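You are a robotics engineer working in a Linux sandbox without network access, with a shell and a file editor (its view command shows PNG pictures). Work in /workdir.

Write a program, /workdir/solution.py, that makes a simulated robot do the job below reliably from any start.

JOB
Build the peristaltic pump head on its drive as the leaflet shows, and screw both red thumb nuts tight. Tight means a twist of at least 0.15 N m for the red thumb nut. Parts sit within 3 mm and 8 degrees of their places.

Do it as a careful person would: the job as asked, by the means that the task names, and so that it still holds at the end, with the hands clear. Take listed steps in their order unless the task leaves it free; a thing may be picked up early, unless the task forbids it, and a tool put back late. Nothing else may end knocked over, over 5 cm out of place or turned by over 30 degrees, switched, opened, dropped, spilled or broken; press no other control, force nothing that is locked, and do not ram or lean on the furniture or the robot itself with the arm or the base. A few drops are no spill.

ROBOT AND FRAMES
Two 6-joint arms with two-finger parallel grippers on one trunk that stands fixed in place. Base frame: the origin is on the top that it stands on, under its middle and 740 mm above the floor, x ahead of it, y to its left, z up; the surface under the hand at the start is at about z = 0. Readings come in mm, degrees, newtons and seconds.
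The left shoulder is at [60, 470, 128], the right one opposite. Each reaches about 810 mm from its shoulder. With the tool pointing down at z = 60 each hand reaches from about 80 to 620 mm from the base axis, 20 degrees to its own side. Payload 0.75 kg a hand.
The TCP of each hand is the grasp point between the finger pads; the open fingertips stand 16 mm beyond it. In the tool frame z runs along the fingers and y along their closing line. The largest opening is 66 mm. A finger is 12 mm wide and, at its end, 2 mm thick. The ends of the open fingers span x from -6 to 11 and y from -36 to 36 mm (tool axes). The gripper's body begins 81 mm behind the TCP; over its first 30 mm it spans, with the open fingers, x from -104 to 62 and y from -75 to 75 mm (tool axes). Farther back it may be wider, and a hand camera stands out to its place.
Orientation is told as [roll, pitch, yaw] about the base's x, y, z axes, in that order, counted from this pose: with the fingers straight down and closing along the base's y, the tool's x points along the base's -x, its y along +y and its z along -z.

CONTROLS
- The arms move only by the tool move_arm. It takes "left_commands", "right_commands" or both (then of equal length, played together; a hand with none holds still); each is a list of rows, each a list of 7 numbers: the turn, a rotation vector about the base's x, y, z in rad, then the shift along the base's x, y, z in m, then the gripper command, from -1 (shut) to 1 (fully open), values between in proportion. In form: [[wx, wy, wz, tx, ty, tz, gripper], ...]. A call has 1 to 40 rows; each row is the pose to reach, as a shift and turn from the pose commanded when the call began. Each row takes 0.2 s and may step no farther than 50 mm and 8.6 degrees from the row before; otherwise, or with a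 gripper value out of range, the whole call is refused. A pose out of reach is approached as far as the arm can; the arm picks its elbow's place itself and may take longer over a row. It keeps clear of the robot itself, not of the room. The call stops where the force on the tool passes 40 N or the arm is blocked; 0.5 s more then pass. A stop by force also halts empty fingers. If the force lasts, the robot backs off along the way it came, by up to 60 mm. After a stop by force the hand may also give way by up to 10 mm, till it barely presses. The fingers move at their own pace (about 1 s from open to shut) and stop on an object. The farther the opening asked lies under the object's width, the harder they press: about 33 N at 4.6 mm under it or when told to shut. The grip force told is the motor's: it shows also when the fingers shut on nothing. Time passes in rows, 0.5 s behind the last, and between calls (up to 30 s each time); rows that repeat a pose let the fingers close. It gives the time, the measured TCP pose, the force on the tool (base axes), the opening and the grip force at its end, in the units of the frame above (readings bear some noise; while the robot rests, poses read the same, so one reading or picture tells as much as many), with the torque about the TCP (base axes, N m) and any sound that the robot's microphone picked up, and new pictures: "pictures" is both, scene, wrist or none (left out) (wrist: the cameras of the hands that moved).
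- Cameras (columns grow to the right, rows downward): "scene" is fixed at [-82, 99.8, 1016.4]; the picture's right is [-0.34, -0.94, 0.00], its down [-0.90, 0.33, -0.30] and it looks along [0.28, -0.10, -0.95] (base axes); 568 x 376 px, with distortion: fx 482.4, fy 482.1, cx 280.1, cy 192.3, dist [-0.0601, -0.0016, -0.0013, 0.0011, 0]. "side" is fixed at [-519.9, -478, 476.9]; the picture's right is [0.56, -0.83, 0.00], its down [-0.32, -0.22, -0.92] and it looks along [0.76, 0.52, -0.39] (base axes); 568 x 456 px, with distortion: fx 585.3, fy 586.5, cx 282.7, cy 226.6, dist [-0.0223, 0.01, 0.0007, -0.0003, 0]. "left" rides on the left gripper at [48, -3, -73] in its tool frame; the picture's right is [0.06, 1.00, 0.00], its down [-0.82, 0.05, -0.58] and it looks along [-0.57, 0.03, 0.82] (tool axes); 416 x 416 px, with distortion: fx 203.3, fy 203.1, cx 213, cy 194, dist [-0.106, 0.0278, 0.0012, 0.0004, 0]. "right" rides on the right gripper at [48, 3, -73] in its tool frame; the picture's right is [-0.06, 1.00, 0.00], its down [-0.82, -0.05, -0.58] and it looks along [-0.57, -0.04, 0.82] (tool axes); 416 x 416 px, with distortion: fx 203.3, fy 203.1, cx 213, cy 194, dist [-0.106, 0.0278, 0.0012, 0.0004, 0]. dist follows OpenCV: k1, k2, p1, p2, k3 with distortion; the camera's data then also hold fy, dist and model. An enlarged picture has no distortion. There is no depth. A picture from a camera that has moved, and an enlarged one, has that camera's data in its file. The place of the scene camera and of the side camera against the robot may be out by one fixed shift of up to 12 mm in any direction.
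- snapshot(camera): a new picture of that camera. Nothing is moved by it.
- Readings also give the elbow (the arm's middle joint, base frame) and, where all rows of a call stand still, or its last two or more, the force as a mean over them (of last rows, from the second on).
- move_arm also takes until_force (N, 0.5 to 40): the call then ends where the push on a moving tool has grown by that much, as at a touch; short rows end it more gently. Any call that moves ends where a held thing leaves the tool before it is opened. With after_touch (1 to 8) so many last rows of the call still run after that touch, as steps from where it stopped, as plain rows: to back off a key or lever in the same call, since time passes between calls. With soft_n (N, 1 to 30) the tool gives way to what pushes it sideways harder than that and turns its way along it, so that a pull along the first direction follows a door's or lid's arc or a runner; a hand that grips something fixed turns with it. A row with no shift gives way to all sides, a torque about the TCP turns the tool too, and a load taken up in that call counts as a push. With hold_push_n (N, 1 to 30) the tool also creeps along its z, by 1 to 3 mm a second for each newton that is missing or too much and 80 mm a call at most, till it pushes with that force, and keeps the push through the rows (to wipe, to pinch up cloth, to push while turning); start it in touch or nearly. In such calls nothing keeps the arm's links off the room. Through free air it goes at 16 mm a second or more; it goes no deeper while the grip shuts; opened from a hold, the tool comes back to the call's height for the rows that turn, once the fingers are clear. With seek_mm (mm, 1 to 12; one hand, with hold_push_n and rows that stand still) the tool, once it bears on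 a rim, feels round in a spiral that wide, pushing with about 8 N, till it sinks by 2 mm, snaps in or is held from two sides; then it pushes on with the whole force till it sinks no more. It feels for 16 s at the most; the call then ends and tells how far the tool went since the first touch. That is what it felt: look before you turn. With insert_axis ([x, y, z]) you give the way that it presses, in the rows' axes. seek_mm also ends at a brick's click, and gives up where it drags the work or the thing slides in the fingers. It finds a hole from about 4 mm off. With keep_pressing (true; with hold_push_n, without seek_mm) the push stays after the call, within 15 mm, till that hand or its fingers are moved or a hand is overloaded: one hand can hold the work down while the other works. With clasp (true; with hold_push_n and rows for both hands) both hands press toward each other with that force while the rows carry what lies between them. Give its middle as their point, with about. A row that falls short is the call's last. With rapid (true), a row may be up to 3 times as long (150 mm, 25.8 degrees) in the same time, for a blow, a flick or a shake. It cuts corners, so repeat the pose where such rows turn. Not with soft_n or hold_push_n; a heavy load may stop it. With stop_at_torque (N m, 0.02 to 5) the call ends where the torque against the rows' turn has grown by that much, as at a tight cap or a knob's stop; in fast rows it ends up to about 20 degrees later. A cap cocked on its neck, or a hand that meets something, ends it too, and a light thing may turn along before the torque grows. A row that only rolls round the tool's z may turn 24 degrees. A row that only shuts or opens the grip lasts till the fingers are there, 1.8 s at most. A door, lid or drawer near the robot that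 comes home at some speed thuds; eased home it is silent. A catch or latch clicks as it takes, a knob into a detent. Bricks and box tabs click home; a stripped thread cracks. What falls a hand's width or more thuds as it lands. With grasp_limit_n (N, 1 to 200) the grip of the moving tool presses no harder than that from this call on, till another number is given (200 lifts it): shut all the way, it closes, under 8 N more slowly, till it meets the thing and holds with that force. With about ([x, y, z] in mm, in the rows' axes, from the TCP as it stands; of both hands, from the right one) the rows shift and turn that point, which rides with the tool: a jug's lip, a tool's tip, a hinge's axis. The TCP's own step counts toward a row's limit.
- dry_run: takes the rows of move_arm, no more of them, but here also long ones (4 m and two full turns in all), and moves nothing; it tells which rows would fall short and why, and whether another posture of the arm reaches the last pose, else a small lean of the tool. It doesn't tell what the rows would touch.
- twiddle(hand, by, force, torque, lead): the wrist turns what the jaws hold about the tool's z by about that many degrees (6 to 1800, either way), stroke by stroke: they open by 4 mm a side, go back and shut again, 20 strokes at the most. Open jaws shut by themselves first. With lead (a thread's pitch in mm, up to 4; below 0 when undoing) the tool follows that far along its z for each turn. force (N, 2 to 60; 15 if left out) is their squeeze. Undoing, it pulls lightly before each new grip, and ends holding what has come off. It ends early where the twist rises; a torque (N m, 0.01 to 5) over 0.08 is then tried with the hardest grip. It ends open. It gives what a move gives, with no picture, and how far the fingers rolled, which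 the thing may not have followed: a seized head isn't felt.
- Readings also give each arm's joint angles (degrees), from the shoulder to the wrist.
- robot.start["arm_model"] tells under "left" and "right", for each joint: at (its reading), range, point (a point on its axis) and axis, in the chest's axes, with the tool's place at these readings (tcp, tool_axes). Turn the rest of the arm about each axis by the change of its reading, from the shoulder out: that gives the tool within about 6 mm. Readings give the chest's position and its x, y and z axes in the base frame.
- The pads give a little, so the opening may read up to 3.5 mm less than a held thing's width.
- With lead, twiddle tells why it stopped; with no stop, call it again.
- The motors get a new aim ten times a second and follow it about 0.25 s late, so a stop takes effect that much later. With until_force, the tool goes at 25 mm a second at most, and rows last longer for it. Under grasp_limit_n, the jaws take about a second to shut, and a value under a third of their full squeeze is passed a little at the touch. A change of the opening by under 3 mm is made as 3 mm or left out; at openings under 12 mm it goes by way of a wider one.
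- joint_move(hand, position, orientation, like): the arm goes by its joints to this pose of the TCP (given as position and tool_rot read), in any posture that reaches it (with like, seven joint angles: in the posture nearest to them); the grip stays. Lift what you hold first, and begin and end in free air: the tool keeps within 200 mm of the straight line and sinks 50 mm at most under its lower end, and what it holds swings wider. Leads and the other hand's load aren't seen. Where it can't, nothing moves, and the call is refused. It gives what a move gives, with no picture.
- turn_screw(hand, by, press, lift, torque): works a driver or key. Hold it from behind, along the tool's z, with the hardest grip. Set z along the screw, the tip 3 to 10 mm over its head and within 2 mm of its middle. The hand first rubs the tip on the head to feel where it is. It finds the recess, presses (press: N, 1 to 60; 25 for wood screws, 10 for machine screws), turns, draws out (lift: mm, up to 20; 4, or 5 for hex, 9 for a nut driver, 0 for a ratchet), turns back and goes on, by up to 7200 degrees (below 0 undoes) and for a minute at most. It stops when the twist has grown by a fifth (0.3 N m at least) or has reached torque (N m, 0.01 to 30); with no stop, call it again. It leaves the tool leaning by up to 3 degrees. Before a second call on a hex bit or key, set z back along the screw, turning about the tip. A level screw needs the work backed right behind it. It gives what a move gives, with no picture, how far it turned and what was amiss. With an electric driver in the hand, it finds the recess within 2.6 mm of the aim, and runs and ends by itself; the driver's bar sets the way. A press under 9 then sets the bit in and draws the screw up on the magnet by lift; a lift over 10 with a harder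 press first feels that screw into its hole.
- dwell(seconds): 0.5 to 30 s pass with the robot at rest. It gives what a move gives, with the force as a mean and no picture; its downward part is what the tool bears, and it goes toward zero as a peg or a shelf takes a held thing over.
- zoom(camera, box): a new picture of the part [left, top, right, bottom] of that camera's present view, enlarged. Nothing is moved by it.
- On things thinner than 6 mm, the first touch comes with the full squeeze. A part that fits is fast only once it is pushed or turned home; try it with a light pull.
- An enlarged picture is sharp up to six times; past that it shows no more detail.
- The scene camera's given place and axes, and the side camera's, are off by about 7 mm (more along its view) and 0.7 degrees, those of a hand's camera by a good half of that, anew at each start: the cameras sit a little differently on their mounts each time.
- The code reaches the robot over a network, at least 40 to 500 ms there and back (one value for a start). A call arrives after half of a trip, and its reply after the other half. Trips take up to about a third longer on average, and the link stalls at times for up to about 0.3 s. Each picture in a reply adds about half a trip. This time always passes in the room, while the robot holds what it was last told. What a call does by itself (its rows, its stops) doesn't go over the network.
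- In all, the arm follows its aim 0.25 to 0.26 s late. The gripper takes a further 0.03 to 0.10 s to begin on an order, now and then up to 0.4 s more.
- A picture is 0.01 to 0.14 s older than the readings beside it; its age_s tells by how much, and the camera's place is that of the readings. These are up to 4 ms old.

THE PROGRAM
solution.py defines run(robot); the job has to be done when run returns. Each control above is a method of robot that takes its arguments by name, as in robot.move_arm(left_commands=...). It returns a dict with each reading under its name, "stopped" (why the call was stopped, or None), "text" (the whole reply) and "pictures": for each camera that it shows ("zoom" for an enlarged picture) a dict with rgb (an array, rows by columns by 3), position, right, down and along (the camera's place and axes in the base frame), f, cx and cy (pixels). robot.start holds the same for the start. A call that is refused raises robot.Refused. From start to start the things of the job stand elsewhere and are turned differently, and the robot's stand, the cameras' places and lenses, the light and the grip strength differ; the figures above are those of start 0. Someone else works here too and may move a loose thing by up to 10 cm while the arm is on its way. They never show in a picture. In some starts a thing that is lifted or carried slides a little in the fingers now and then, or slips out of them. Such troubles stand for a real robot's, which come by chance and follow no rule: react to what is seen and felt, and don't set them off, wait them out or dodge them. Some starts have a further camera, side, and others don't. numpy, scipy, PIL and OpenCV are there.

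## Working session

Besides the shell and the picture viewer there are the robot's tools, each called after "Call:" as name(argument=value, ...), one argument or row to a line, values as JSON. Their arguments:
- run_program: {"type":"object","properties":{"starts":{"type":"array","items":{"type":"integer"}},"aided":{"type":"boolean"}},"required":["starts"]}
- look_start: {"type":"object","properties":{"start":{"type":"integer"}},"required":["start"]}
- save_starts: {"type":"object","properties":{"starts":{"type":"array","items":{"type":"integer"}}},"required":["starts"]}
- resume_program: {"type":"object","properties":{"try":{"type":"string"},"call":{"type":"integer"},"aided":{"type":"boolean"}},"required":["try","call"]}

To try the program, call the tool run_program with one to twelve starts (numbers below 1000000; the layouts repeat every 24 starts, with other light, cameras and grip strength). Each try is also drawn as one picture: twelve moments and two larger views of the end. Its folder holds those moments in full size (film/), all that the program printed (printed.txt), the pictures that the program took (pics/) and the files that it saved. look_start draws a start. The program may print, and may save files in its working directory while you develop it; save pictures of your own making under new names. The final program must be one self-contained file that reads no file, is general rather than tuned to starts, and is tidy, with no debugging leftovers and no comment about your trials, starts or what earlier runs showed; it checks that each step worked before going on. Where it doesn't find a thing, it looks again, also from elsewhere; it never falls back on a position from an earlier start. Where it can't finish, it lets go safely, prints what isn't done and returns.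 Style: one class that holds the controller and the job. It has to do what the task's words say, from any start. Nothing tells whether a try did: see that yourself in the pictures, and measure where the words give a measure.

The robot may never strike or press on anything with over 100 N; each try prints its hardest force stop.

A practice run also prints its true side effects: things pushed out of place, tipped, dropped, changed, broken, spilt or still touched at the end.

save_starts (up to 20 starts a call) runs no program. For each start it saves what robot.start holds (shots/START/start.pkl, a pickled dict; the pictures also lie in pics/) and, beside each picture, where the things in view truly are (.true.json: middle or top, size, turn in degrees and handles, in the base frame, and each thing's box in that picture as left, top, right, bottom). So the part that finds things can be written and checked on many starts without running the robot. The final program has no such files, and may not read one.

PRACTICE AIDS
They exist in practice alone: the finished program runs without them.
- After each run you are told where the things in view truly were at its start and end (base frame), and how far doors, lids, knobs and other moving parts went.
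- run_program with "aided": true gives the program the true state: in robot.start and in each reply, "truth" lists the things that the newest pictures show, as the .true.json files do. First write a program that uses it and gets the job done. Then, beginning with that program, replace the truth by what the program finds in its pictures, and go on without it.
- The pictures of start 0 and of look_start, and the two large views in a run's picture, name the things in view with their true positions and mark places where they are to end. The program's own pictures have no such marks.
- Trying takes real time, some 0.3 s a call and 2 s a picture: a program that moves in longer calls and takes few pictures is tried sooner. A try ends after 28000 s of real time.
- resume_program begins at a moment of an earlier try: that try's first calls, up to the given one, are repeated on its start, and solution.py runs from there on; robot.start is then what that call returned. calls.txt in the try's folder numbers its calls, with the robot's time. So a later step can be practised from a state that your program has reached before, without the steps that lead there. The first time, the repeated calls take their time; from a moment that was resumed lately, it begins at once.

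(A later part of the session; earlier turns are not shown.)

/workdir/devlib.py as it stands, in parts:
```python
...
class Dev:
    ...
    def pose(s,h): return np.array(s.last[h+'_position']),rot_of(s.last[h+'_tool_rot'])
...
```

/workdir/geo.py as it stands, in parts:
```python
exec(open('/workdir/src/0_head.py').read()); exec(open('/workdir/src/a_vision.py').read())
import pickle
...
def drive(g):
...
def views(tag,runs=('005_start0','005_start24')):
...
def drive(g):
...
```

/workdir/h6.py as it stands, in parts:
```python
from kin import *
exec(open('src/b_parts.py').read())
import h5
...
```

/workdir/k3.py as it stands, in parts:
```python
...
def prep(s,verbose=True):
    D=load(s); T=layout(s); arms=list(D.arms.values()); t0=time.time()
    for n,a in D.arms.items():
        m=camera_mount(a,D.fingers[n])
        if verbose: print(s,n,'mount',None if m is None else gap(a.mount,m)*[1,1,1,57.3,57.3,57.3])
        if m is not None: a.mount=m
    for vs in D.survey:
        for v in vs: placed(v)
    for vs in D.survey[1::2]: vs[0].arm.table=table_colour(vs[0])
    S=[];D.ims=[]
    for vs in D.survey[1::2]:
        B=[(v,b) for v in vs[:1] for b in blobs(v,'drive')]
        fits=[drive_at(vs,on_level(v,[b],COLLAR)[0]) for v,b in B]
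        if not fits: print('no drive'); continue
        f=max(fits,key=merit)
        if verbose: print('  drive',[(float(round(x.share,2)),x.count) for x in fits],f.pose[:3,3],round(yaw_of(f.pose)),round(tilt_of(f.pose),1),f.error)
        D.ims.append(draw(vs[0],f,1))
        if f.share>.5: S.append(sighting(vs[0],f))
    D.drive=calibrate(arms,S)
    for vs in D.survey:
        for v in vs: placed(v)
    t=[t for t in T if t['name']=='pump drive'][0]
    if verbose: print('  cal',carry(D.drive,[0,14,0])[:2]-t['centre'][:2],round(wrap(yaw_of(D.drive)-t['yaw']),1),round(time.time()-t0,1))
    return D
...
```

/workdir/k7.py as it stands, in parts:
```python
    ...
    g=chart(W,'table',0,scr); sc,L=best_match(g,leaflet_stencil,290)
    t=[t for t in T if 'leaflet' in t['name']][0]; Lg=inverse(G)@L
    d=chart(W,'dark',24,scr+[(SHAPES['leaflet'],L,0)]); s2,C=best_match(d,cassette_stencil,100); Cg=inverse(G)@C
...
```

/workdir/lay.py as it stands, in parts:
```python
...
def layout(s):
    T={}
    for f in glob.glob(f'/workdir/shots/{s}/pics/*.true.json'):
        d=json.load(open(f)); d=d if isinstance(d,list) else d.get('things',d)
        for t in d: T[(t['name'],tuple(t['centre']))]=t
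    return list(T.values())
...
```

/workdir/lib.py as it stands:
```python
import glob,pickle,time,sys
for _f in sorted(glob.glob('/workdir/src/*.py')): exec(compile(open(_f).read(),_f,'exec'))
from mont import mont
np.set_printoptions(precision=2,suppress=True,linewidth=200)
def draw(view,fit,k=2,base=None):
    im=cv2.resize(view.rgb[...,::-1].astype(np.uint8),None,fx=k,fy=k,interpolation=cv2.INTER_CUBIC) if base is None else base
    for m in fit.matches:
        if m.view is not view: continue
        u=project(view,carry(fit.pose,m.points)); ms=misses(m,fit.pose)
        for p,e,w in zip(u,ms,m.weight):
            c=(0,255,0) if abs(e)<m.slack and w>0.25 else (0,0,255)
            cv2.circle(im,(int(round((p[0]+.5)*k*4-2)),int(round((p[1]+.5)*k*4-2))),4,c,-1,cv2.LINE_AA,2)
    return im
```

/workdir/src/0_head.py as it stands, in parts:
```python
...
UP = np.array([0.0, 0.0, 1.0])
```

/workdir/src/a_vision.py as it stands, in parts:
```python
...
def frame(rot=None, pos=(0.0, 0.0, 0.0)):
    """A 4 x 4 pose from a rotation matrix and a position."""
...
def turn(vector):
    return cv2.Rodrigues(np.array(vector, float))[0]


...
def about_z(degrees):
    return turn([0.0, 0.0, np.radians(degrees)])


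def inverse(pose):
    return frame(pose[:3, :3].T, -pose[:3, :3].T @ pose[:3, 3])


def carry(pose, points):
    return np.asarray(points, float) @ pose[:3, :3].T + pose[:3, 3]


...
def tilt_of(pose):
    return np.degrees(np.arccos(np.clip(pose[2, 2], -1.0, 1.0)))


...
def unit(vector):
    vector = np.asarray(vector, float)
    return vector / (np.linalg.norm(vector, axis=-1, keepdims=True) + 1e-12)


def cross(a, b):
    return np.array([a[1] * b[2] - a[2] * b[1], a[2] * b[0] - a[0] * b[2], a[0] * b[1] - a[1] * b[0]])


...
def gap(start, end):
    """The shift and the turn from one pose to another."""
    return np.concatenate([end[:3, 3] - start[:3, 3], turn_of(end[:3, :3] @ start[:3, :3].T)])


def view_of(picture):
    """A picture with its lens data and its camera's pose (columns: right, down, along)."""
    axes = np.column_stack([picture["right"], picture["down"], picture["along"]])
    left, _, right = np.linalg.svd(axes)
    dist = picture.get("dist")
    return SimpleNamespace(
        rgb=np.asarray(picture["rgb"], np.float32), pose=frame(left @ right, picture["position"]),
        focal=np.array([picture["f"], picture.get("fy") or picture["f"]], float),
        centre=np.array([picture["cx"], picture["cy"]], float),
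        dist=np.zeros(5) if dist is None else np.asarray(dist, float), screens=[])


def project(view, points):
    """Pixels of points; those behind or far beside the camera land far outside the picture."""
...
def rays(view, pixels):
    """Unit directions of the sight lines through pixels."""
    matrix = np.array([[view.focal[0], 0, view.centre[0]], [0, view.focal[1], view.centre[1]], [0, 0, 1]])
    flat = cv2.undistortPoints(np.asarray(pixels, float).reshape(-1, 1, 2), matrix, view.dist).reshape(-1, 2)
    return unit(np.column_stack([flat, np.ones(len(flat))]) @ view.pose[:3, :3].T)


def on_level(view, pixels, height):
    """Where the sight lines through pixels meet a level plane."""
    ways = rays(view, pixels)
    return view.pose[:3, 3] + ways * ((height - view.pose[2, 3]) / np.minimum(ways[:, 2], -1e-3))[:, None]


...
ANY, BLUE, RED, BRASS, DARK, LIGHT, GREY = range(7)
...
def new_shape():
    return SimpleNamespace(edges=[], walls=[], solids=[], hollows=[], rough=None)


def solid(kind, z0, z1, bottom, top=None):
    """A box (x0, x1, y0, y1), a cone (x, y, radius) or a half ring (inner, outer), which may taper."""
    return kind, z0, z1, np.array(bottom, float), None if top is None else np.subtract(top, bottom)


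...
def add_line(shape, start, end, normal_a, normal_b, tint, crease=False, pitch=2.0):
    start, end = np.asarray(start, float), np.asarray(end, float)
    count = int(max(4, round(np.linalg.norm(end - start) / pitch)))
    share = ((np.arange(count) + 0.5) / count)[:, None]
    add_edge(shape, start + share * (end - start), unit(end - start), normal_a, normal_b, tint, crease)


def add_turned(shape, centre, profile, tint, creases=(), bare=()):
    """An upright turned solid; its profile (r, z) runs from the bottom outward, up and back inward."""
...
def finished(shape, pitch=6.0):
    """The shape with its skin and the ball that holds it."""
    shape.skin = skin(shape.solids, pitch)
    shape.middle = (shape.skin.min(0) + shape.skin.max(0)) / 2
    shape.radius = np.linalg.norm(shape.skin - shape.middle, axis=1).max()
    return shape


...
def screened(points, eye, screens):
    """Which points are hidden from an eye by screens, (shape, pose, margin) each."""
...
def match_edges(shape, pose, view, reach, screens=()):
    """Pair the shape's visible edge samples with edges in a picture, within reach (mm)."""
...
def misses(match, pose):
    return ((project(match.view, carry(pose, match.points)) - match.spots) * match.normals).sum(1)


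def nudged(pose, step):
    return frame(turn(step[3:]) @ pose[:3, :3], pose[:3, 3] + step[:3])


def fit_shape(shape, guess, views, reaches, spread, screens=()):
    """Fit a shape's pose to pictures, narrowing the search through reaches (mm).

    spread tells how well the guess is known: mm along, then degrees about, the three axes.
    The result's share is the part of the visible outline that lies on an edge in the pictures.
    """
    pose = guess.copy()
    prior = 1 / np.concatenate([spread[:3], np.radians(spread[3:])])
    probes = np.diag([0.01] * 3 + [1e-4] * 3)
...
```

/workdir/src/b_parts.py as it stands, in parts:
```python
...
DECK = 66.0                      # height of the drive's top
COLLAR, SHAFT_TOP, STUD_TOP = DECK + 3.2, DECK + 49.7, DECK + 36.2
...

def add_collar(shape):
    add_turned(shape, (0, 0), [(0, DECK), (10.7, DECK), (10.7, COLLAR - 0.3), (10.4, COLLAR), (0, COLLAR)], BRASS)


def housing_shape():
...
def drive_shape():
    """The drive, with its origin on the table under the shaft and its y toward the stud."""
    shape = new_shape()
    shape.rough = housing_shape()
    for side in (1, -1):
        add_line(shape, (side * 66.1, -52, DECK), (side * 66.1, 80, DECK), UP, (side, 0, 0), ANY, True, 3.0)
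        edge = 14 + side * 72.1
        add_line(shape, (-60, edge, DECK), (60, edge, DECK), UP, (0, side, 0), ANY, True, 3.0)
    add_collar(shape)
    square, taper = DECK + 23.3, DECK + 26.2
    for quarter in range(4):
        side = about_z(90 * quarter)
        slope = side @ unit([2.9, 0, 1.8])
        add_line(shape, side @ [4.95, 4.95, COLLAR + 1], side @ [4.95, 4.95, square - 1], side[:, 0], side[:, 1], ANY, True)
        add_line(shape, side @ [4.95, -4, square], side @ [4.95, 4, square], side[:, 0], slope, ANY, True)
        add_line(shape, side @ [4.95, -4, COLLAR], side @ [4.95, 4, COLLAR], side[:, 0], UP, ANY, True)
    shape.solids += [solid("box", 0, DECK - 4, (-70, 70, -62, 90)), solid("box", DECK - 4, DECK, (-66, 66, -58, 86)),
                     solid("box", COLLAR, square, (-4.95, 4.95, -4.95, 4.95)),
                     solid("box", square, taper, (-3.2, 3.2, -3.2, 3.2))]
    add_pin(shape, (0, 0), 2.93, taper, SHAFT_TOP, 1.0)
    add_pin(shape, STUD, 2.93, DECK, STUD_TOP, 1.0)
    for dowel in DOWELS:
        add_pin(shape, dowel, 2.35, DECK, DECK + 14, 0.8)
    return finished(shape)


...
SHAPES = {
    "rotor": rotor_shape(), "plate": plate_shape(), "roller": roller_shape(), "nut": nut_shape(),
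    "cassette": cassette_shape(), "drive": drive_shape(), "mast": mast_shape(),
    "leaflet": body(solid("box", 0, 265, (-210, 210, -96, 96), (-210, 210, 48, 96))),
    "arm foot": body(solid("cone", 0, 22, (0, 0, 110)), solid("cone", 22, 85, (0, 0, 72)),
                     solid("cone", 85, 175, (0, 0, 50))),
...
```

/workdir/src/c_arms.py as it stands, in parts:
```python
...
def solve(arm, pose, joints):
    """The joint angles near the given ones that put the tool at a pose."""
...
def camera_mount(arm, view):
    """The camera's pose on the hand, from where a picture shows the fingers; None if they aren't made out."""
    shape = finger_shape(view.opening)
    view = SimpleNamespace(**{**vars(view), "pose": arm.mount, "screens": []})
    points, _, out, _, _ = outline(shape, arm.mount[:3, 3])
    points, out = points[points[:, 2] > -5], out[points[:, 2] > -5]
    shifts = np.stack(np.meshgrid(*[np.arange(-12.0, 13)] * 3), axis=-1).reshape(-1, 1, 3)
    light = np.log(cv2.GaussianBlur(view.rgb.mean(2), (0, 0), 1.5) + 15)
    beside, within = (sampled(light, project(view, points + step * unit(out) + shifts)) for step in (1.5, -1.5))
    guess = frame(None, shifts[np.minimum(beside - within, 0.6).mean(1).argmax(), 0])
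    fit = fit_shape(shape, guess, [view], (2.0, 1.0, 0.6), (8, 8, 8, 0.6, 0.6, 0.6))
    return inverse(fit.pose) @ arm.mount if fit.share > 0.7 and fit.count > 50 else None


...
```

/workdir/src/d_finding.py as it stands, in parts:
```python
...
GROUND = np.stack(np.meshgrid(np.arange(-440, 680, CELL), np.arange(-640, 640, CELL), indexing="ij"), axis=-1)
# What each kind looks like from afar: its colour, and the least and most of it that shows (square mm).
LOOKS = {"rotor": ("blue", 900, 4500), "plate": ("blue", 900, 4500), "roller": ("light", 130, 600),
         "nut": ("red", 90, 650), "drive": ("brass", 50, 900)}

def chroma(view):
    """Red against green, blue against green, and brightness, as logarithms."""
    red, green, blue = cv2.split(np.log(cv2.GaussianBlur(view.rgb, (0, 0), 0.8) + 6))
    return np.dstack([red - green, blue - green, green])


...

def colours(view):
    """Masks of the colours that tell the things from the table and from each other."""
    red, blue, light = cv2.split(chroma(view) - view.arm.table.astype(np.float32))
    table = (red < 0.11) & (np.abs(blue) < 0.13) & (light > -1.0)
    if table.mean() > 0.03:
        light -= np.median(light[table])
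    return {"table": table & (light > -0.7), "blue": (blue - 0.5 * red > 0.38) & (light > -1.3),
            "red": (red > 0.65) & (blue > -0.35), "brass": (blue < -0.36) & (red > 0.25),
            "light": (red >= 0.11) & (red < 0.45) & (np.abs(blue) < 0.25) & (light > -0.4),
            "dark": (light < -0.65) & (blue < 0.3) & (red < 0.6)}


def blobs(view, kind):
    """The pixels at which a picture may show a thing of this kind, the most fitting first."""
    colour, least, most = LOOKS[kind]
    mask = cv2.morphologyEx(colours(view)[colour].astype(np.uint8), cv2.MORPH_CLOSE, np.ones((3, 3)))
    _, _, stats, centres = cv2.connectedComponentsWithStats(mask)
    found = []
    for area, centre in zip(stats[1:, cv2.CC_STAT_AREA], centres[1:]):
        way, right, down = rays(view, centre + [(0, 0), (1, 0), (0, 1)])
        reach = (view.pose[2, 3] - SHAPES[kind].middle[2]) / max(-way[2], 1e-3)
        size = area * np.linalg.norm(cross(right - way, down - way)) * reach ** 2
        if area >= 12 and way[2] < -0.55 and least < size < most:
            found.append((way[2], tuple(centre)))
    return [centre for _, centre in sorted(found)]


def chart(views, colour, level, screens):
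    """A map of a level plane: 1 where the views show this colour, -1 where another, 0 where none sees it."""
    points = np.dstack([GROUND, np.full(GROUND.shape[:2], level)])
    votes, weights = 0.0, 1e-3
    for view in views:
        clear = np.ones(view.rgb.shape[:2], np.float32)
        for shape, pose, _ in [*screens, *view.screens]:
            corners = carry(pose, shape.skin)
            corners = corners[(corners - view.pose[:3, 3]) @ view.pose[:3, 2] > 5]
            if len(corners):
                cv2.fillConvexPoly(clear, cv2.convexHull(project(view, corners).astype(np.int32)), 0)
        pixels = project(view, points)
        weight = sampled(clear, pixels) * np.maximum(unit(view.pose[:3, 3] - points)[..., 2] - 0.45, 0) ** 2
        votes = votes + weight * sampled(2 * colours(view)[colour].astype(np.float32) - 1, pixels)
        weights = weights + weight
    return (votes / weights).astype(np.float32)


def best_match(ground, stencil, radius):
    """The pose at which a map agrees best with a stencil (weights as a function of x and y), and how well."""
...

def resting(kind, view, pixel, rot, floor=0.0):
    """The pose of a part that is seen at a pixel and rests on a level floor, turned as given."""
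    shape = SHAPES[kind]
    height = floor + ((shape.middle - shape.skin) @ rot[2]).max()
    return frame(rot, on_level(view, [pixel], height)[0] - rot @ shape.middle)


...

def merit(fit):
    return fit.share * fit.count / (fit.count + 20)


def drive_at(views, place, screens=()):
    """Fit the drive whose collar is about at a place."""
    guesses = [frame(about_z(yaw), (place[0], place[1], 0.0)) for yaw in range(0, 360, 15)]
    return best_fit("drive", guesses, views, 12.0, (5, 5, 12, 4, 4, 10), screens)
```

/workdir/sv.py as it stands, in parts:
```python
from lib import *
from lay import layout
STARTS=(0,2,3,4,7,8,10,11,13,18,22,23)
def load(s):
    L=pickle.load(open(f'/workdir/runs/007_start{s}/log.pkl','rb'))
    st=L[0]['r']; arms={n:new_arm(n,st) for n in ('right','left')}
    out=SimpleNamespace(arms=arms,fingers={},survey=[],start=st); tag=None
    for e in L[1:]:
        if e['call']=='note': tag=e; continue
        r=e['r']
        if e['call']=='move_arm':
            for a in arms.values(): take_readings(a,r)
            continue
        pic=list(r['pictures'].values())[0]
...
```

```bash
cd /workdir && export OMP_NUM_THREADS=1 && python3 - <<'EOF'
p='src/b_parts.py'; s=open(p).read()
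a=s.index('def add_collar'); b=s.index('    square, taper =')
s=s[:a]+'''def housing_shape(profile):
    """The drive's box and collar; the profile (half width, z) runs from the bottom outward, up and back inward."""
    shape = new_shape()
    for quarter in range(4):
        out, along = about_z(90 * quarter).T[:2]
        for before, corner, after in zip(profile, profile[1:], profile[2:]):
            middle = out * (corner[0] + 6 * (quarter % 2)) + (0, 14, corner[1])
            normals = [out * step[1] - UP * step[0] for step in unit(np.diff([before, corner, after], axis=0))]
            on_deck = corner[1] == DECK
            add_line(shape, middle - 62 * along, middle + 62 * along, *normals, ANY if on_deck else GREY, on_deck, 3.0)
    add_turned(shape, (0, 0), [(0, DECK), (10.7, DECK), (10.7, COLLAR - 0.3), (10.4, COLLAR), (0, COLLAR)], BRASS)
    return shape


def drive_shape():
    """The drive, with its origin on the table under the shaft and its y toward the stud."""
    shape = housing_shape([(0, 5), (68, 5), (70, 9), (70, 59.5), (69.2, 61.6), (66.1, 64), (66.1, DECK), (0, DECK)])
    shape.rough = finished(housing_shape([(0, 5), (69.5, 5), (69, 63), (0, 63)]))
'''+s[b:]
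s=s.replace('''    shape.solids += [solid("box", 0, DECK - 4, (-70, 70, -62, 90)), solid("box", DECK - 4, DECK, (-66, 66, -58, 86)),
''','''    shape.solids += [solid("box", 9, 59.5, (-70, 70, -62, 90)), solid("box", 5, DECK, (-66, 66, -58, 86)),
''')
open(p,'w').write(s)
EOF
sed -i "s/t=\[t for t in T if 'leaflet' in t\['name'\]\]\[0\]/t=([t for t in T if 'leaflet' in t['name']]+[dict(centre=[0,0],yaw=0)])[0]/" k7.py; python3 k3.py | grep -v mount | cut -c1-70 | paste - - - ; python3 k7.py
```

```text
  drive [(0.77, 1267)] [195.18  20.44  -8.74] 134 4.1 [0.17 0.21 0.33 	  drive [(0.7, 1223)] [170.11  44.33   2.39] 127 1.2 [0.2  0.23 0.32 0	  cal [8.29 3.38] -2.2 6.5
  drive [(0.69, 1139)] [154.19 -88.59   0.95] 99 3.4 [0.22 0.2  0.29 0	  drive [(0.69, 1030)] [164.27 -63.71   2.68] 94 0.2 [0.25 0.3  0.4  0	  cal [11.6 -2.8] 2.5 6.3
  drive [(0.73, 1160)] [180.09  -7.99   2.39] -90 1.2 [0.23 0.18 0.32 	  drive [(0.72, 1084)] [196.38  -2.87  -2.29] -89 3.9 [0.27 0.23 0.37 	  cal [ 1.23 -4.47] 1.2 5.3
  drive [(0.75, 534)] [289.5   66.15   2.57] -4 0.2 [0.32 0.49 0.76 0.	  drive [(0.64, 882)] [253.72  69.28  -4.33] 1 3.8 [0.19 0.17 0.28 0.1	  cal [-2.4  -0.12] -1.8 5.6
  drive [(0.71, 1066)] [187.7   58.76   2.76] -92 0.9 [0.27 0.31 0.43 	  drive [(0.73, 1155)] [177.35  74.39  -0.85] -89 1.5 [0.2  0.2  0.28 	  cal [-0.2   2.65] -1.2 5.4
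  drive [(0.68, 948)] [214.96  38.97   5.76] -10 1.2 [0.28 0.29 0.41 0	  drive [(0.71, 1161)] [215.26  31.71   2.83] -8 1.7 [0.15 0.22 0.28 0	  cal [-0.67  2.29] -0.3 5.2
  drive [(0.71, 1096)] [207.94   7.66  -0.16] -100 1.1 [0.29 0.21 0.35	  drive [(0.74, 1131)] [214.96  13.23   2.23] -103 0.5 [0.15 0.19 0.31	  cal [5.26 1.52] 1.3 6.3
  drive [(0.67, 1051)] [187.55  59.15   5.31] 1 0.2 [0.27 0.32 0.44 0.	  drive [(0.71, 1085)] [170.84  50.46   2.97] -1 3.3 [0.23 0.2  0.31 0	  cal [0.86 4.47] 0.8 4.6
  drive [(0.75, 719)] [273.57  85.51  -1.87] 18 2.9 [0.27 0.47 0.7  0.	  drive [(0.66, 848)] [272.3   93.63   0.71] 16 0.7 [0.18 0.21 0.28 0.	  cal [-1.57  6.24] 1.0 4.2
  drive [(0.73, 642)] [276.96 112.78   7.84] -4 2.3 [0.24 0.68 0.84 0.	  drive [(0.68, 728)] [257.24 118.56  -0.27] -4 2.1 [0.2  0.27 0.4  0.	  cal [ 2.3  -1.01] -0.4 5.3
  drive [(0.67, 958)] [146.56  97.66  -2.27] -169 1.0 [0.28 0.39 0.44 	  drive [(0.7, 1077)] [154.14 104.43   0.07] -166 2.0 [0.21 0.18 0.3  	  cal [-8.24 -1.41] 2.1 3.5
  drive [(0.71, 1049)] [213.51 -69.81   3.35] -121 2.8 [0.21 0.16 0.31	  drive [(0.69, 991)] [207.36 -42.56   2.21] -121 0.3 [0.24 0.37 0.46 	  cal [ 8.17 -1.12] 1.8 3.8
0 mast 0.48 [ 9.91 11.06] [7.13 9.84] | leaf 0.85 [-0.98  0.75] 2 | cas 0.88 [-15.63  -1.79] 0 2.5
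2 mast 0.49 [ 9.6  -9.29] [ 8.87 -9.33] | leaf 0.81 [-200.62  -82.04] 85 | cas 0.93 [-10.36   1.71] 2 2.5
3 mast 0.6 [ 3.51 -8.93] [ 1.1  -8.56] | leaf 0.91 [449.77 -57.13] -88 | cas 0.87 [2.94 0.69] -2 2.5
4 mast 0.43 [-2.82 10.82] [-5.22  8.74] | leaf 0.78 [2.67 2.52] 1 | cas 0.74 [4.27 1.34] 1 2.2
7 mast 0.56 [0.64 7.34] [-1.38  6.6 ] | leaf 0.92 [ 0.23 -0.64] 0 | cas 0.91 [-3.46  0.05] -1 1.6
8 mast 0.72 [1.57 5.16] [-0.93  3.47] | leaf 0.86 [-0.29  0.75] 0 | cas 0.79 [0.03 2.15] 0 1.6
10 mast 0.61 [ 7.23 -1.4 ] [ 5.54 -3.47] | leaf 0.93 [463.14  25.11] -100 | cas 0.72 [6.54 4.5 ] -4 1.7
11 mast 0.83 [1.37 5.44] [1.87 1.95] | leaf 0.9 [-2.97  2.95] 1 | cas 0.65 [0.94 2.9 ] 0 1.7
13 mast 0.64 [4.58 0.55] [0.35 1.54] | leaf 0.91 [1.11 3.58] 1 | cas 0.92 [3.53 0.3 ] 2 1.7
18 mast 0.71 [2.49 3.14] [1.46 0.83] | leaf 0.77 [3.09 1.35] -1 | cas 0.81 [4.   1.54] -3 1.7
22 mast 0.44 [-1.8  -6.27] [-4.54 -6.92] | leaf 0.86 [2.89 3.52] -2 | cas 0.86 [8.33 7.12] 0 1.6
23 mast 0.61 [ 9.53 -5.85] [ 6.73 -7.8 ] | leaf 0.9 [ 0.81 -5.  ] -3 | cas 0.83 [-0.82 -1.94] 2 1.7
```

View /tmp/m.png

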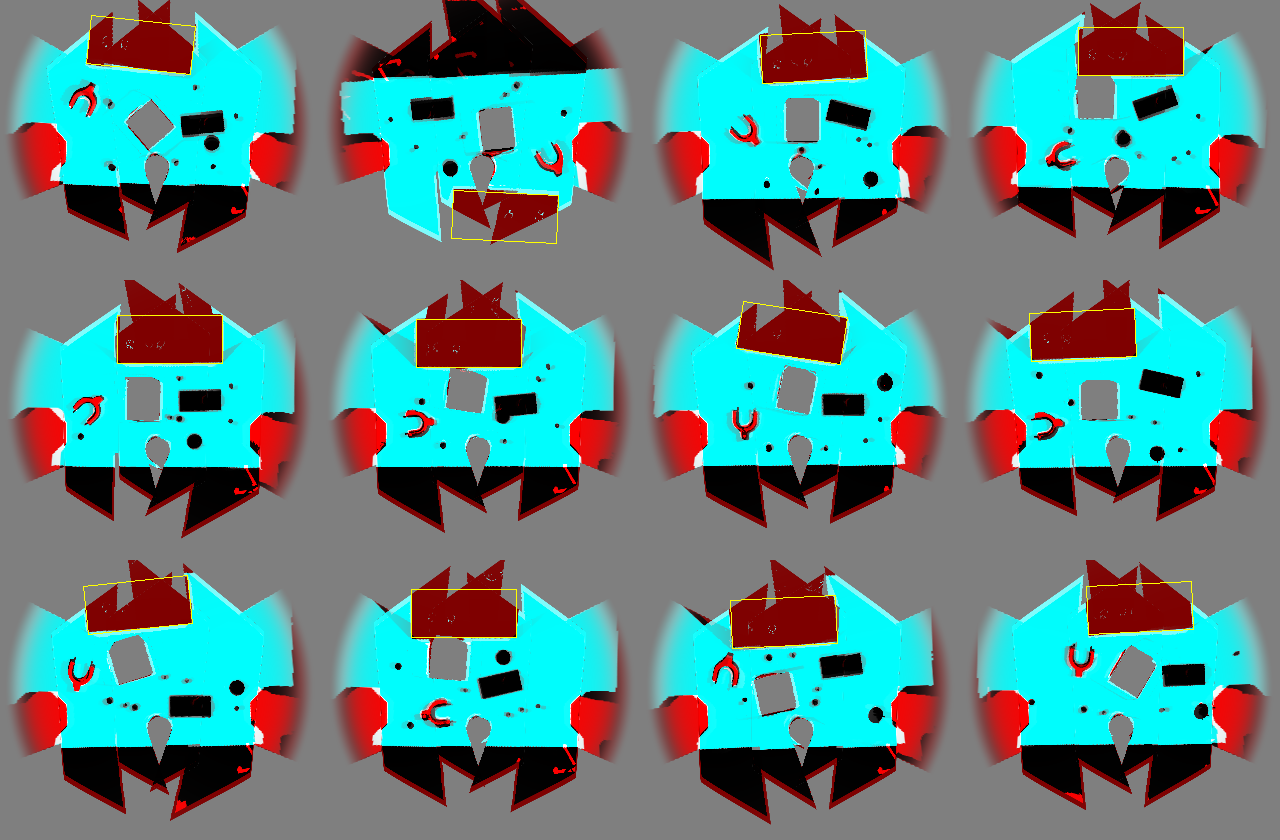

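```bash
cd /workdir && export OMP_NUM_THREADS=1 && python3 - <<'EOF'
p='src/d_finding.py'; s=open(p).read()
a=s.index('def resting(')
s=s[:a]+'''def merit(fit):
    return fit.share * fit.count / (fit.count + 20)


def best_fit(kind, guesses, views, reach, spread, screens=()):
    """The best of the fits from several guesses; a disc's pins or holes are tried all round."""
    shape, distinct = SHAPES[kind], []
    fits = [fit_shape(shape, guess, views, (reach, (reach + 2.6) / 2, 2.6), spread, screens) for guess in guesses]
    for fit in sorted(fits, key=merit, reverse=True):
        if len(distinct) < 3 and all(np.linalg.norm(gap(fit.pose, other.pose)[3:]) > 0.15 for other in distinct):
            distinct.append(fit)
    if kind in ("rotor", "plate"):
        spun = [fit_shape(shape, fit.pose @ frame(about_z(yaw)), views, (1.6,), spread, screens)
                for fit in distinct for yaw in range(-45, 45, 6)]
        distinct = sorted(spun, key=merit)[-3:]
    return max((fit_shape(shape, fit.pose, views, (2.0, 1.0, 0.6), spread, screens) for fit in distinct), key=merit)


def recognise(kind, views, pixel, screens):
    """Fit a thing that the first of the views shows at a pixel: upright if it can be, else however it lies."""
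    shape, view = SHAPES[kind], views[0]
    if kind == "drive":
        x, y, _ = on_level(view, [pixel], COLLAR)[0]
        guesses = [frame(about_z(yaw), (x, y, 0.0)) for yaw in range(0, 360, 15)]
        return best_fit(kind, guesses, views, 12.0, (5, 5, 12, 4, 4, 10), screens)

    def resting(rot):
        height = ((shape.middle - shape.skin) @ rot[2]).max() + (12 if kind == "plate" else 0)
        return frame(rot, on_level(view, [pixel], height)[0] - rot @ shape.middle)

    reach = shape.radius / 5 + 2
    fit = best_fit(kind, [resting(np.eye(3))], views, reach, (6, 6, 10 if kind == "plate" else 4, 1.5, 1.5, 10), screens)
    if fit.share < SURE:
        guesses = [resting(turn(np.radians(tilt) * about_z(heading)[0]))
                   for tilt, step in LIES[kind] for heading in range(0, 360, step)]
        askew = best_fit(kind, guesses, views, reach, (6, 6, 5, 10, 10, 15), screens)
        fit = askew if merit(askew) > merit(fit) + 0.08 else fit
    return fit


'''
s=s.replace('''

def chroma(view):''','''# How a part may lie if it isn't upright: its tilt, and the step in which the tilt's direction is tried (degrees).
LIES = {"rotor": ((25, 60), (105, 45), (180, 360)), "plate": ((20, 60),), "roller": ((90, 30),),
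        "nut": ((90, 30), (180, 360))}
SURE, LIKELY = 0.72, 0.5          # shares of an outline that must show in the pictures


def chroma(view):''',1)
open(p,'w').write(s)
EOF
sed -i "s/drive_at(vs,on_level(v,\[b\],COLLAR)\[0\])/recognise('drive',vs,b,())/" k3.py
cat > k9.py <<'EOF'
from sv import *
NAME={'rotor':'rotor','plate':'rotor plate','roller':'roller','nut':'red thumb nut'}
for s in [int(a) for a in sys.argv[1:]] or STARTS:
    D=pickle.load(open(f'/tmp/D{s}.pkl','rb')); T=layout(s); t0=time.time()
    W=[vs[0] for vs in D.survey]
    t=[t for t in T if t['name']=='pump drive'][0]
    G=D.drive@inverse(frame(about_z(t['yaw']),np.r_[t['centre'][:2],0]-about_z(t['yaw'])@[0,14,0]))
    scr=[(SHAPES['drive'],D.drive,0),(SHAPES['mast'],G,0)]
    g=chart(W,'table',0,scr); sc,L=best_match(g,leaflet_stencil,290); scr.append((SHAPES['leaflet'],L,4))
    print('start',s)
    for kind in ('rotor','plate','roller','nut'):
        o=[]
        for i,vs in enumerate(D.survey):
            for b in blobs(vs[0],kind):
                p=on_level(vs[0],[b],12)
                if screened(p,vs[0].pose[:3,3],scr)[0] or rays(vs[0],[b])[0,2]>-.75: continue
                f=recognise(kind,vs,b,scr); c=carry(inverse(G)@f.pose,SHAPES[kind].middle)
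                t=min(T,key=lambda t:np.linalg.norm(c[:2]-t['centre'][:2])+(t['name']=='rotor rest')*100-(t['name']==NAME[kind])*20); e=np.linalg.norm(c[:2]-t['centre'][:2])
                ok=t['name']==NAME[kind] and e<25
                o.append(f"{'+' if ok else 'X'}{f.share:.2f}/{f.count}"+(f" t{tilt_of(f.pose):.0f}({t['tilt']})" if tilt_of(f.pose)>5 or t['tilt']>3 else ''))
        print('  ',kind,*o,sep='  ')
    print('   ',round(time.time()-t0))
EOF
python3 k9.py
```

```text
start 0
    rotor  +0.83/1084  X0.64/679 t13(0)
    plate  X0.77/556  +0.97/581
    roller  +0.88/221  +0.85/217  X0.83/101 t100(0)  +0.86/219  +0.84/81  +0.86/219  +0.94/239  X0.54/111 t81(0)  X0.54/137  X0.75/155 t97(0)  +0.67/171
    nut  +0.98/197  +0.94/188  +1.00/65
    14
start 2
    rotor  +0.99/133 t98(0)  X0.98/270 t179(0)  +0.98/143 t107(0)  +0.79/845
    plate  X0.67/197 t20(0)  +0.97/584  X0.65/197  X0.62/373
    roller  X0.17/44  X0.58/107 t111(0)  X0.66/82 t96(0)  +0.75/107 t124(0)  +0.81/206  X0.48/122  +0.78/199  X0.80/113 t99(0)  +0.92/229  +0.87/218  X0.12/31  +0.84/319  +0.94/233  +0.80/202  X0.75/157 t97(0)
    nut  +1.00/200  +0.88/203  +1.00/200  +0.91/212
    35
start 3
    rotor  X0.63/665 t14(0)  +0.87/935
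    plate  +0.96/573  X0.78/473
    roller  +0.91/227  +0.94/308  +0.75/191  +0.82/208  +0.74/187  X0.59/120 t102(0)
    nut  +0.97/194  +0.97/195  +0.90/179
    6
start 4
    rotor  X0.91/230 t120(0)  +0.95/329 t99(17)  +0.82/887 t17(17)  X1.00/121 t173(0)  +0.91/279 t163(17)
    plate  +0.87/487  X0.70/482 t33(17)  X0.70/421 t3(17)  +0.19/69  X0.82/498 t18(17)
    roller  +0.88/221  +0.91/230  +0.87/221  +0.85/218  +0.84/213  X0.85/167 t122(0)  X0.75/192 t103(0)  +1.00/60 t91(0)
    nut  +0.53/106  +0.95/297  +1.00/276  +1.00/42  +0.64/143 t85(0)
    44
start 7
    rotor  X0.57/614 t10(0)  +0.73/793  +0.81/874  +0.69/672
    plate  +0.91/550  X0.64/386  X0.84/506  X0.56/281
    roller  +0.98/297  +0.89/225  X0.54/136  +0.88/222  +0.89/227  X0.53/109 t90(0)  +0.75/192  X0.71/148 t90(0)  +0.84/215
    nut  +0.94/271  +0.98/197  +1.00/200  +0.99/198
    20
start 8
    rotor  X1.00/325 t177(0)  +0.96/390 t114(20)  +0.95/282 t158(20)  X1.00/149 t176(0)  +0.87/364 t160(20)  X0.88/244 t98(0)
    plate  +0.91/614  X0.66/516 t22(20)  X0.78/470 t21(20)  +0.25/118  X0.74/509 t20(20)  +0.97/524
    roller  +0.99/236  +0.93/235  +0.90/228  +0.92/235  X0.32/27  +0.83/212  X0.56/171 t95(0)
    nut  +0.97/194  +0.95/191
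    44
start 10
    rotor  X0.53/645  +1.00/264 t170(21)
    plate  +0.97/665  X0.76/452 t7(21)
    roller  +0.99/311  +0.78/199  +0.91/89 t94(0)  +0.76/193  X0.54/167 t104(0)  X0.78/163 t98(0)  X0.98/86 t102(0)
    nut  +0.92/228  +0.99/199  +0.85/137  +1.00/54  +0.93/186
    10
start 11
    rotor  X0.98/259 t128(0)
    plate  +0.90/528
    roller  +0.82/208  +0.93/237  +0.92/234  +0.73/188  X0.41/25 t87(0)  +0.89/223  +0.95/237  +0.72/182  +0.66/168
    nut  +0.99/199  +1.00/200  +0.92/134
    5
start 13
    rotor  +0.89/937  X0.96/309 t177(0)  X1.00/126 t171(0)  X0.89/294 t102(0)
    plate  X0.76/430  +0.93/586  +0.98/254 t8(0)  +0.95/580
    roller  +0.98/238  X0.85/105 t99(0)  +0.87/220  +0.98/230  +0.92/233  X0.76/154 t84(0)  +0.80/202  X0.54/111 t91(0)  X0.65/195 t92(0)  +0.77/268  X0.66/153 t80(0)  +0.88/223  X0.67/139 t110(0)  +0.80/204  +0.79/232
    nut  +0.99/199  +1.00/299  +1.00/226  +1.00/200
    17
start 18
    rotor  X0.90/284 t117(0)  +0.97/144 t97(0)  X0.59/627  +0.84/900  +0.84/286 t175(0)  X0.88/386 t178(0)
    plate  +0.89/542  X0.67/160  +1.00/527  X0.78/465  X0.62/375  +0.95/777
    roller  +0.88/221  +0.91/230  +0.86/221  +0.87/220  +0.83/212  +0.92/277  X0.56/116 t95(0)  X0.59/110 t107(0)  X0.67/136 t98(0)  X0.56/114 t117(0)  +0.70/266  +0.91/290  X0.54/112 t100(0)  +0.84/102 t107(0)  +0.63/161
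    nut  +0.99/198  +1.00/200
    57
start 22
    rotor  +0.83/895 t32(33)  X0.94/283 t127(0)
    plate  X0.65/393 t28(33)  +0.91/550
    roller  +0.85/323  X0.78/161 t87(0)  +0.99/308  X0.59/149  +0.96/243  X0.80/164 t96(0)  +0.84/274  X0.56/114 t88(0)  +0.88/224  X0.65/135 t86(0)  +0.77/275
    nut  +0.93/213  +1.00/200  +0.95/216  +1.00/200  +0.99/199
    18
start 23
    rotor  +0.76/808 t32(32)  X0.57/606 t5(0)
    plate  X0.58/327 t1(32)  +0.99/579
    roller  +0.89/227  +0.82/209  X0.73/150 t91(0)  X0.67/137 t88(0)  X0.89/117 t110(0)  +0.75/191  X0.53/108 t97(0)  +0.84/213  X0.32/70 t78(0)  +0.66/168
    nut  +0.96/220  +1.00/281  +0.98/197  +1.00/200
    12
```

```bash
cd /workdir && export OMP_NUM_THREADS=1 && python3 - <<'EOF'
p='src/d_finding.py'; s=open(p).read()
a=s.index('def merit(')
s=s[:a]+'''def merit(fit):
    """By how many the edge samples that show outnumber those that don't."""
    return fit.count * (2 - 1 / fit.share) if fit.count else -np.inf


def filled(view, kind, pose):
    """The share of a thing's silhouette that has its colour."""
    shape, inside = SHAPES[kind].rough or SHAPES[kind], np.zeros(view.rgb.shape[:2], np.uint8)
    cv2.fillConvexPoly(inside, cv2.convexHull(np.round(project(view, carry(pose, shape.skin))).astype(np.int32)), 1)
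    return colours(view)[LOOKS[kind][0]][inside > 0].sum() / max(inside.sum(), 1)


def best_fit(kind, guesses, view, reach, spread, screens=()):
    """The best of the fits from several guesses; a disc's pins or holes are tried all round."""
    shape, distinct = SHAPES[kind], []
    fits = [fit_shape(shape, guess, view, (reach, (reach + 2.6) / 2, 2.6), spread, screens) for guess in guesses]
    for fit in sorted(fits, key=merit, reverse=True):
        if len(distinct) < 3 and all(np.linalg.norm(gap(fit.pose, other.pose)[3:]) > 0.15 for other in distinct):
            distinct.append(fit)
    if kind in ("rotor", "plate"):
        spun = [fit_shape(shape, fit.pose @ frame(about_z(yaw)), view, (1.6,), spread, screens)
                for fit in distinct for yaw in range(-45, 45, 6)]
        distinct = sorted(spun, key=merit)[-3:]
    return max((fit_shape(shape, fit.pose, view, (2.0, 1.0, 0.6), spread, screens) for fit in distinct), key=merit)


def fit_drive(view, pixel):
    x, y, _ = on_level(view, [pixel], COLLAR)[0]
    guesses = [frame(about_z(yaw), (x, y, 0.0)) for yaw in range(0, 360, 15)]
    return best_fit("drive", guesses, view, 12.0, (5, 5, 12, 4, 4, 10))


def recognise(view, colour, pixel, screens):
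    """The part that a picture shows at a pixel, upright or however else it lies; None if there is none."""
    def resting(kind, rot):
        shape = SHAPES[kind]
        height = ((shape.middle - shape.skin) @ rot[2]).max() + (12 if kind == "plate" else 0)
        return frame(rot, on_level(view, [pixel], height)[0] - rot @ shape.middle)

    best, kinds = None, [kind for kind in LIES if LOOKS[kind][0] == colour]
    for askew in (False, True):
        for kind in kinds:
            rots = [turn(np.radians(tilt) * about_z(heading)[0]) for tilt, step in LIES[kind]
                    for heading in range(0, 360, step)] if askew else [np.eye(3)]
            guesses = [pose for pose in (resting(kind, rot) for rot in rots) if filled(view, kind, pose) > 0.45]
            if guesses:
                spread = (6, 6, 10 if kind == "plate" else 4, *((10, 10) if askew else (1.5, 1.5)), 10)
                fit = best_fit(kind, guesses, view, SHAPES[kind].radius / 5 + 2, spread, screens)
                fit.kind, fit.merit = kind, merit(fit) * (0.8 if askew else 1.0)
                if fit.share > LIKELY and filled(view, kind, fit.pose) > 0.6 and (not best or fit.merit > best.merit):
                    best = fit
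        if best and best.share > SURE:
            break
    return best


'''
a=s.index('def colours(view)'); b=s.index('def chart(')
s=s[:a]+'''def colours(view):
    """Masks of the colours that tell the things from the table and from each other."""
    if view.masks is None:
        red, blue, light = cv2.split(chroma(view) - view.arm.table.astype(np.float32))
        table = (red < 0.11) & (np.abs(blue) < 0.13) & (light > -1.0)
        if table.mean() > 0.03:
            light -= np.median(light[table])
        view.masks = {"table": table & (light > -0.7), "blue": (blue - 0.5 * red > 0.38) & (light > -1.3),
                      "red": (red > 0.55) & (blue > -0.35), "brass": (blue < -0.36) & (red > 0.25),
                      "light": (red >= 0.11) & (red < 0.45) & (np.abs(blue) < 0.25) & (light > -0.45),
                      "dark": (light < -0.65) & (blue < 0.3) & (red < 0.55)}
    return view.masks


def blobs(view, colour):
    """The middles of those patches of a colour that have the size of a thing, the most steeply seen first."""
    level, least, most = PATCHES[colour]
    mask = cv2.morphologyEx(colours(view)[colour].astype(np.uint8), cv2.MORPH_CLOSE, np.ones((3, 3)))
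    _, _, stats, centres = cv2.connectedComponentsWithStats(mask)
    found = []
    for area, centre in zip(stats[1:, cv2.CC_STAT_AREA], centres[1:]):
        way, right, down = rays(view, centre + [(0, 0), (1, 0), (0, 1)])
        size = area * np.linalg.norm(cross(right - way, down - way)) * ((view.pose[2, 3] - level) / way[2]) ** 2
        if area >= 12 and way[2] < -0.6 and least < size < most:
            found.append((way[2], tuple(centre)))
    return [centre for _, centre in sorted(found)]


'''+s[b:]
a=s.index('# What each kind looks'); b=s.index('# How a part may lie')
s=s[:a]+'''COLOUR = {"rotor": "blue", "plate": "blue", "roller": "light", "nut": "red"}
# The patch that a thing of each colour makes: its height, and its least and greatest size (square mm).
PATCHES = {"blue": (14, 900, 4500), "light": (10, 130, 600), "red": (8, 90, 650), "brass": (COLLAR, 50, 900)}
'''+s[b:]
s=s.replace("LOOKS[kind][0]","COLOUR[kind]")
open(p,'w').write(s)
p='src/a_vision.py'; s=open(p).read()
s=s.replace("screens=[])","screens=[], masks=None)")
a=s.index('def fit_shape(')
s=s[:a]+'''def fit_shape(shape, guess, view, reaches, spread, screens=()):
    """Fit a shape's pose to a picture, narrowing the search through reaches (mm).

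    spread tells how well the guess is known: mm along, then degrees about, the three axes.
    The result's share is the part of the visible outline that lies on an edge in the picture.
    """
    pose = guess.copy()
    prior = 1 / np.concatenate([spread[:3], np.radians(spread[3:])])
    probes = np.diag([0.01] * 3 + [1e-4] * 3)
    for reach in reaches:
        match = match_edges(shape.rough if shape.rough and reach > 2.5 else shape, pose, view, reach, screens)
        if match is None:
            return SimpleNamespace(pose=guess, share=0.0, count=0, error=np.array(spread, float), match=None)
        miss = misses(match, pose)
        slope = np.column_stack([(misses(match, nudged(pose, probe)) - miss) / probe.sum() for probe in probes])
        for narrowing in (0.6, 0.4, 0.25, 0.2):
            width = max(0.6, narrowing * match.reach)
            weight = match.weight / (1 + (miss / (1.5 * width)) ** 2) ** 2 / (2.5 * width) ** 2
            firmness = np.diag(prior ** 2) + slope.T @ (slope * weight[:, None])
            pose = nudged(pose, np.linalg.solve(firmness, -prior ** 2 * gap(guess, pose) - slope.T @ (weight * miss)))
            miss = misses(match, pose)
    good = (np.abs(miss) < match.slack) & (match.weight > 0.25)
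    error = np.sqrt(np.diag(np.linalg.inv(firmness))) * np.array([1, 1, 1] + [180 / np.pi] * 3)
    return SimpleNamespace(pose=pose, share=good.mean(), count=int(good.sum()), error=error, match=match)


'''
open(p,'w').write(s)
p='src/c_arms.py'; s=open(p).read().replace("guess, [view], (2.0","guess, view, (2.0"); open(p,'w').write(s)
p='lib.py'; s=open(p).read().replace("for m in fit.matches:","for m in [fit.match] if fit.match else []:"); open(p,'w').write(s)
EOF
sed -i "s/recognise('drive',vs,b,())/fit_drive(v,b)/; s/blobs(v,'drive')/blobs(v,'brass')/" k3.py; python3 k3.py | grep -v mount | cut -c1-60 | paste - - - 
cat > k9.py <<'EOF'
from sv import *
NAME={'rotor':'rotor','plate':'rotor plate','roller':'roller','nut':'red thumb nut'}
for s in [int(a) for a in sys.argv[1:]] or STARTS:
    D=pickle.load(open(f'/tmp/D{s}.pkl','rb')); T=layout(s); t0=time.time()
    W=[vs[0] for vs in D.survey]
    t=[t for t in T if t['name']=='pump drive'][0]
    G=D.drive@inverse(frame(about_z(t['yaw']),np.r_[t['centre'][:2],0]-about_z(t['yaw'])@[0,14,0]))
    scr=[(SHAPES['drive'],D.drive,0),(SHAPES['mast'],G,0)]
    g=chart(W,'table',0,scr); sc,L=best_match(g,leaflet_stencil,290); scr.append((SHAPES['leaflet'],L,4))
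    o=[];seen=set()
    for col in ('blue','light','red'):
        for i,v in enumerate(W):
            for b in blobs(v,col):
                p=on_level(v,[b],12)
                if screened(p,v.pose[:3,3],scr)[0]: continue
                f=recognise(v,col,b,scr)
                if not f: o.append('.'); continue
                kind=f.kind; c=carry(inverse(G)@f.pose,SHAPES[kind].middle)
                t=min(T,key=lambda t:np.linalg.norm(c[:2]-t['centre'][:2])+(t['name']=='rotor rest')*100-(t['name']==NAME[kind])*20); e=np.linalg.norm(c[:2]-t['centre'][:2])
                ok=t['name']==NAME[kind] and e<25
                if ok: seen.add(tuple(t['centre']))
                o.append(f"{kind[:3]}{'+' if ok else 'X'}{f.share*100:.0f}"+(f"t{tilt_of(f.pose):.0f}({t['tilt']})" if tilt_of(f.pose)>5 or t['tilt']>3 else ''))
    print(s,'found',len(seen),round(time.time()-t0),'s',*o)
EOF
python3 k9.py
```

```text
  drive [(0.77, 532)] [195.33  21.36  -9.89] 134 3.7 [0.36 0	  drive [(0.7, 516)] [169.8   45.34   3.58] 127 1.4 [0.42 0.	  cal [8.73 1.  ] -2.1 1.4
  drive [(0.71, 523)] [154.2  -88.91   2.54] 99 3.7 [0.45 0.	  drive [(0.67, 438)] [163.86 -63.     2.94] 94 0.4 [0.52 0.	  cal [13.95 -2.77] 2.8 1.4
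  drive [(0.73, 504)] [180.27  -8.19   2.39] -91 1.2 [0.49 0	  drive [(0.67, 450)] [195.83  -2.08  -1.11] -89 3.9 [0.52 0	  cal [ 0.29 -2.03] 1.1 1.4
  drive [(0.8, 306)] [290.09  63.73   4.35] -4 1.0 [0.56 0.9	  drive [(0.58, 400)] [253.6   69.34  -3.97] 1 3.9 [0.38 0.3	  cal [-1.41  2.42] -2.0 1.3
  drive [(0.77, 493)] [188.42  58.46   2.64] -93 1.4 [0.53 0	  drive [(0.7, 488)] [177.02  74.8    0.73] -90 1.8 [0.4  0.	  cal [0.44 2.  ] -1.4 1.4
  drive [(0.65, 423)] [215.07  37.7    6.3 ] -10 1.1 [0.58 0	  drive [(0.62, 453)] [214.48  31.96   3.93] -8 2.1 [0.35 0.	  cal [2.95 4.95] -0.3 1.2
  drive [(0.71, 471)] [208.09   6.93   0.33] -100 1.7 [0.56 	  drive [(0.69, 478)] [214.2   13.61   2.91] -103 0.3 [0.35 	  cal [8.47 2.54] 1.1 1.4
  drive [(0.71, 459)] [187.16  57.23   6.84] 2 1.3 [0.55 0.7	  drive [(0.69, 485)] [170.48  51.02   4.44] -1 3.1 [0.43 0.	  cal [7.05 6.24] 1.0 1.4
  drive [(0.77, 381)] [274.2   84.66  -1.86] 18 3.3 [0.6  1.	  drive [(0.67, 428)] [271.95  93.68   1.07] 16 0.6 [0.39 0.	  cal [-1.35  6.53] 0.9 1.3
  drive [(0.7, 352)] [276.68 110.53   9.99] -4 2.2 [0.51 1.1	  drive [(0.6, 316)] [257.   118.03  -0.44] -4 2.3 [0.44 0.6	  cal [4.41 2.63] -0.5 1.3
  drive [(0.67, 439)] [147.47  96.98  -1.81] -169 1.4 [0.55 	  drive [(0.8, 544)] [154.03 104.39   2.06] -166 2.2 [0.44 0	  cal [-8.56 -0.48] 2.1 1.3
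  drive [(0.71, 495)] [213.64 -69.97   2.66] -121 3.0 [0.41 	  drive [(0.63, 408)] [207.34 -42.87   1.76] -121 0.1 [0.58 	  cal [9.25 0.71] 1.8 1.4
0 found 8 7 s rot+78 pla+98 rot+67 pla+83 rol+82 rol+77 rolX89t96(0) rol+80 . rol+76 rol+94 . . . . . . . rol+75t92(0) nut+74 nut+94t81(0) nut+89t97(0) nut+73 nut+100
2 found 8 10 s . pla+90 pla+95 . rot+84 . . . . . rol+76 . . . . . rol+83 rol+87 . rol+73t103(0) . rol+73t90(0) rol+100 rol+77 . . . nut+100 . nut+100 nut+96t99(0) .
3 found 8 4 s pla+97 rot+89 pla+90 rol+92 rol+89 rol+61 rol+70 rol+71 . . . . . . . . . nut+87 nut+96 . nut+91 nut+77t93(0)
4 found 7 13 s pla+87 rot+73t17(17) rot+82t17(17) rotX92t19(0) rot+82t17(17) pla+88 rol+81 rol+87 rol+75 rol+84 rol+77 . . . . . . . . . nut+86 nut+100 . nut+100t95(0) .
7 found 8 8 s pla+89 rot+76 . . . pla+92 rol+98 rol+76 . rol+87 rol+80 . . . . rol+76 . . . . . nut+100t75(0) nut+100 . nut+100 . nut+95
8 found 8 13 s pla+89 rot+70t20(20) rot+75t2(20) . rot+76t18(20) rot+70t20(20) pla+97 rol+100 rol+76 rol+90 rol+87 rol+72 . . . . . . . . nut+75 nut+98 nut+100
10 found 6 4 s pla+95 plaX81t2(21) pla+85 rol+100 rol+80 rol+100t102(0) rol+70 . . . . . . . . nut+95t91(0) nut+100 nut+95t93(0) nut+100 nut+89
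11 found 7 4 s pla+89 pla+82 rol+71 rol+85 rol+83 rol+65 rol+85 rol+87 . . . . . . rol+70 . . . . nut+93 nut+100 nut+100
13 found 8 7 s rot+91 pla+90 pla+100t19(0) pla+92 . rol+94 rolX91t93(0) rol+71 rol+62 rol+95 rol+83 . rol+69 . rolX100 . . . rol+75 . . . rol+85 . rol+79 . . nut+95t94(0) nut+93 nut+98t97(0) nut+100 nut+93t99(0) nut+100
18 found 8 14 s pla+86 . pla+100 rot+90 rot+66 pla+84 rot+71 pla+91 rol+80 rol+85 rol+78 rol+83 rol+78 rol+72 rol+78 . . . . . . . . rol+97 . rol+65 . . . . nut+100 nut+100
22 found 7 5 s rot+83t32(33) pla+89 pla+90 rol+79 . rol+75 . rol+98 . rol+83 . rol+82 . . rolX53 . rol+78 . . . nut+72 . nut+99 nut+77 . nut+100 nut+83
23 found 6 4 s rot+71t32(32) pla+97 pla+89 rol+77 . . rol+72 . . . . . . . rol+76 . . nut+95t92(0) nut+78 nut+84 nut+100 nut+95 nut+100
```

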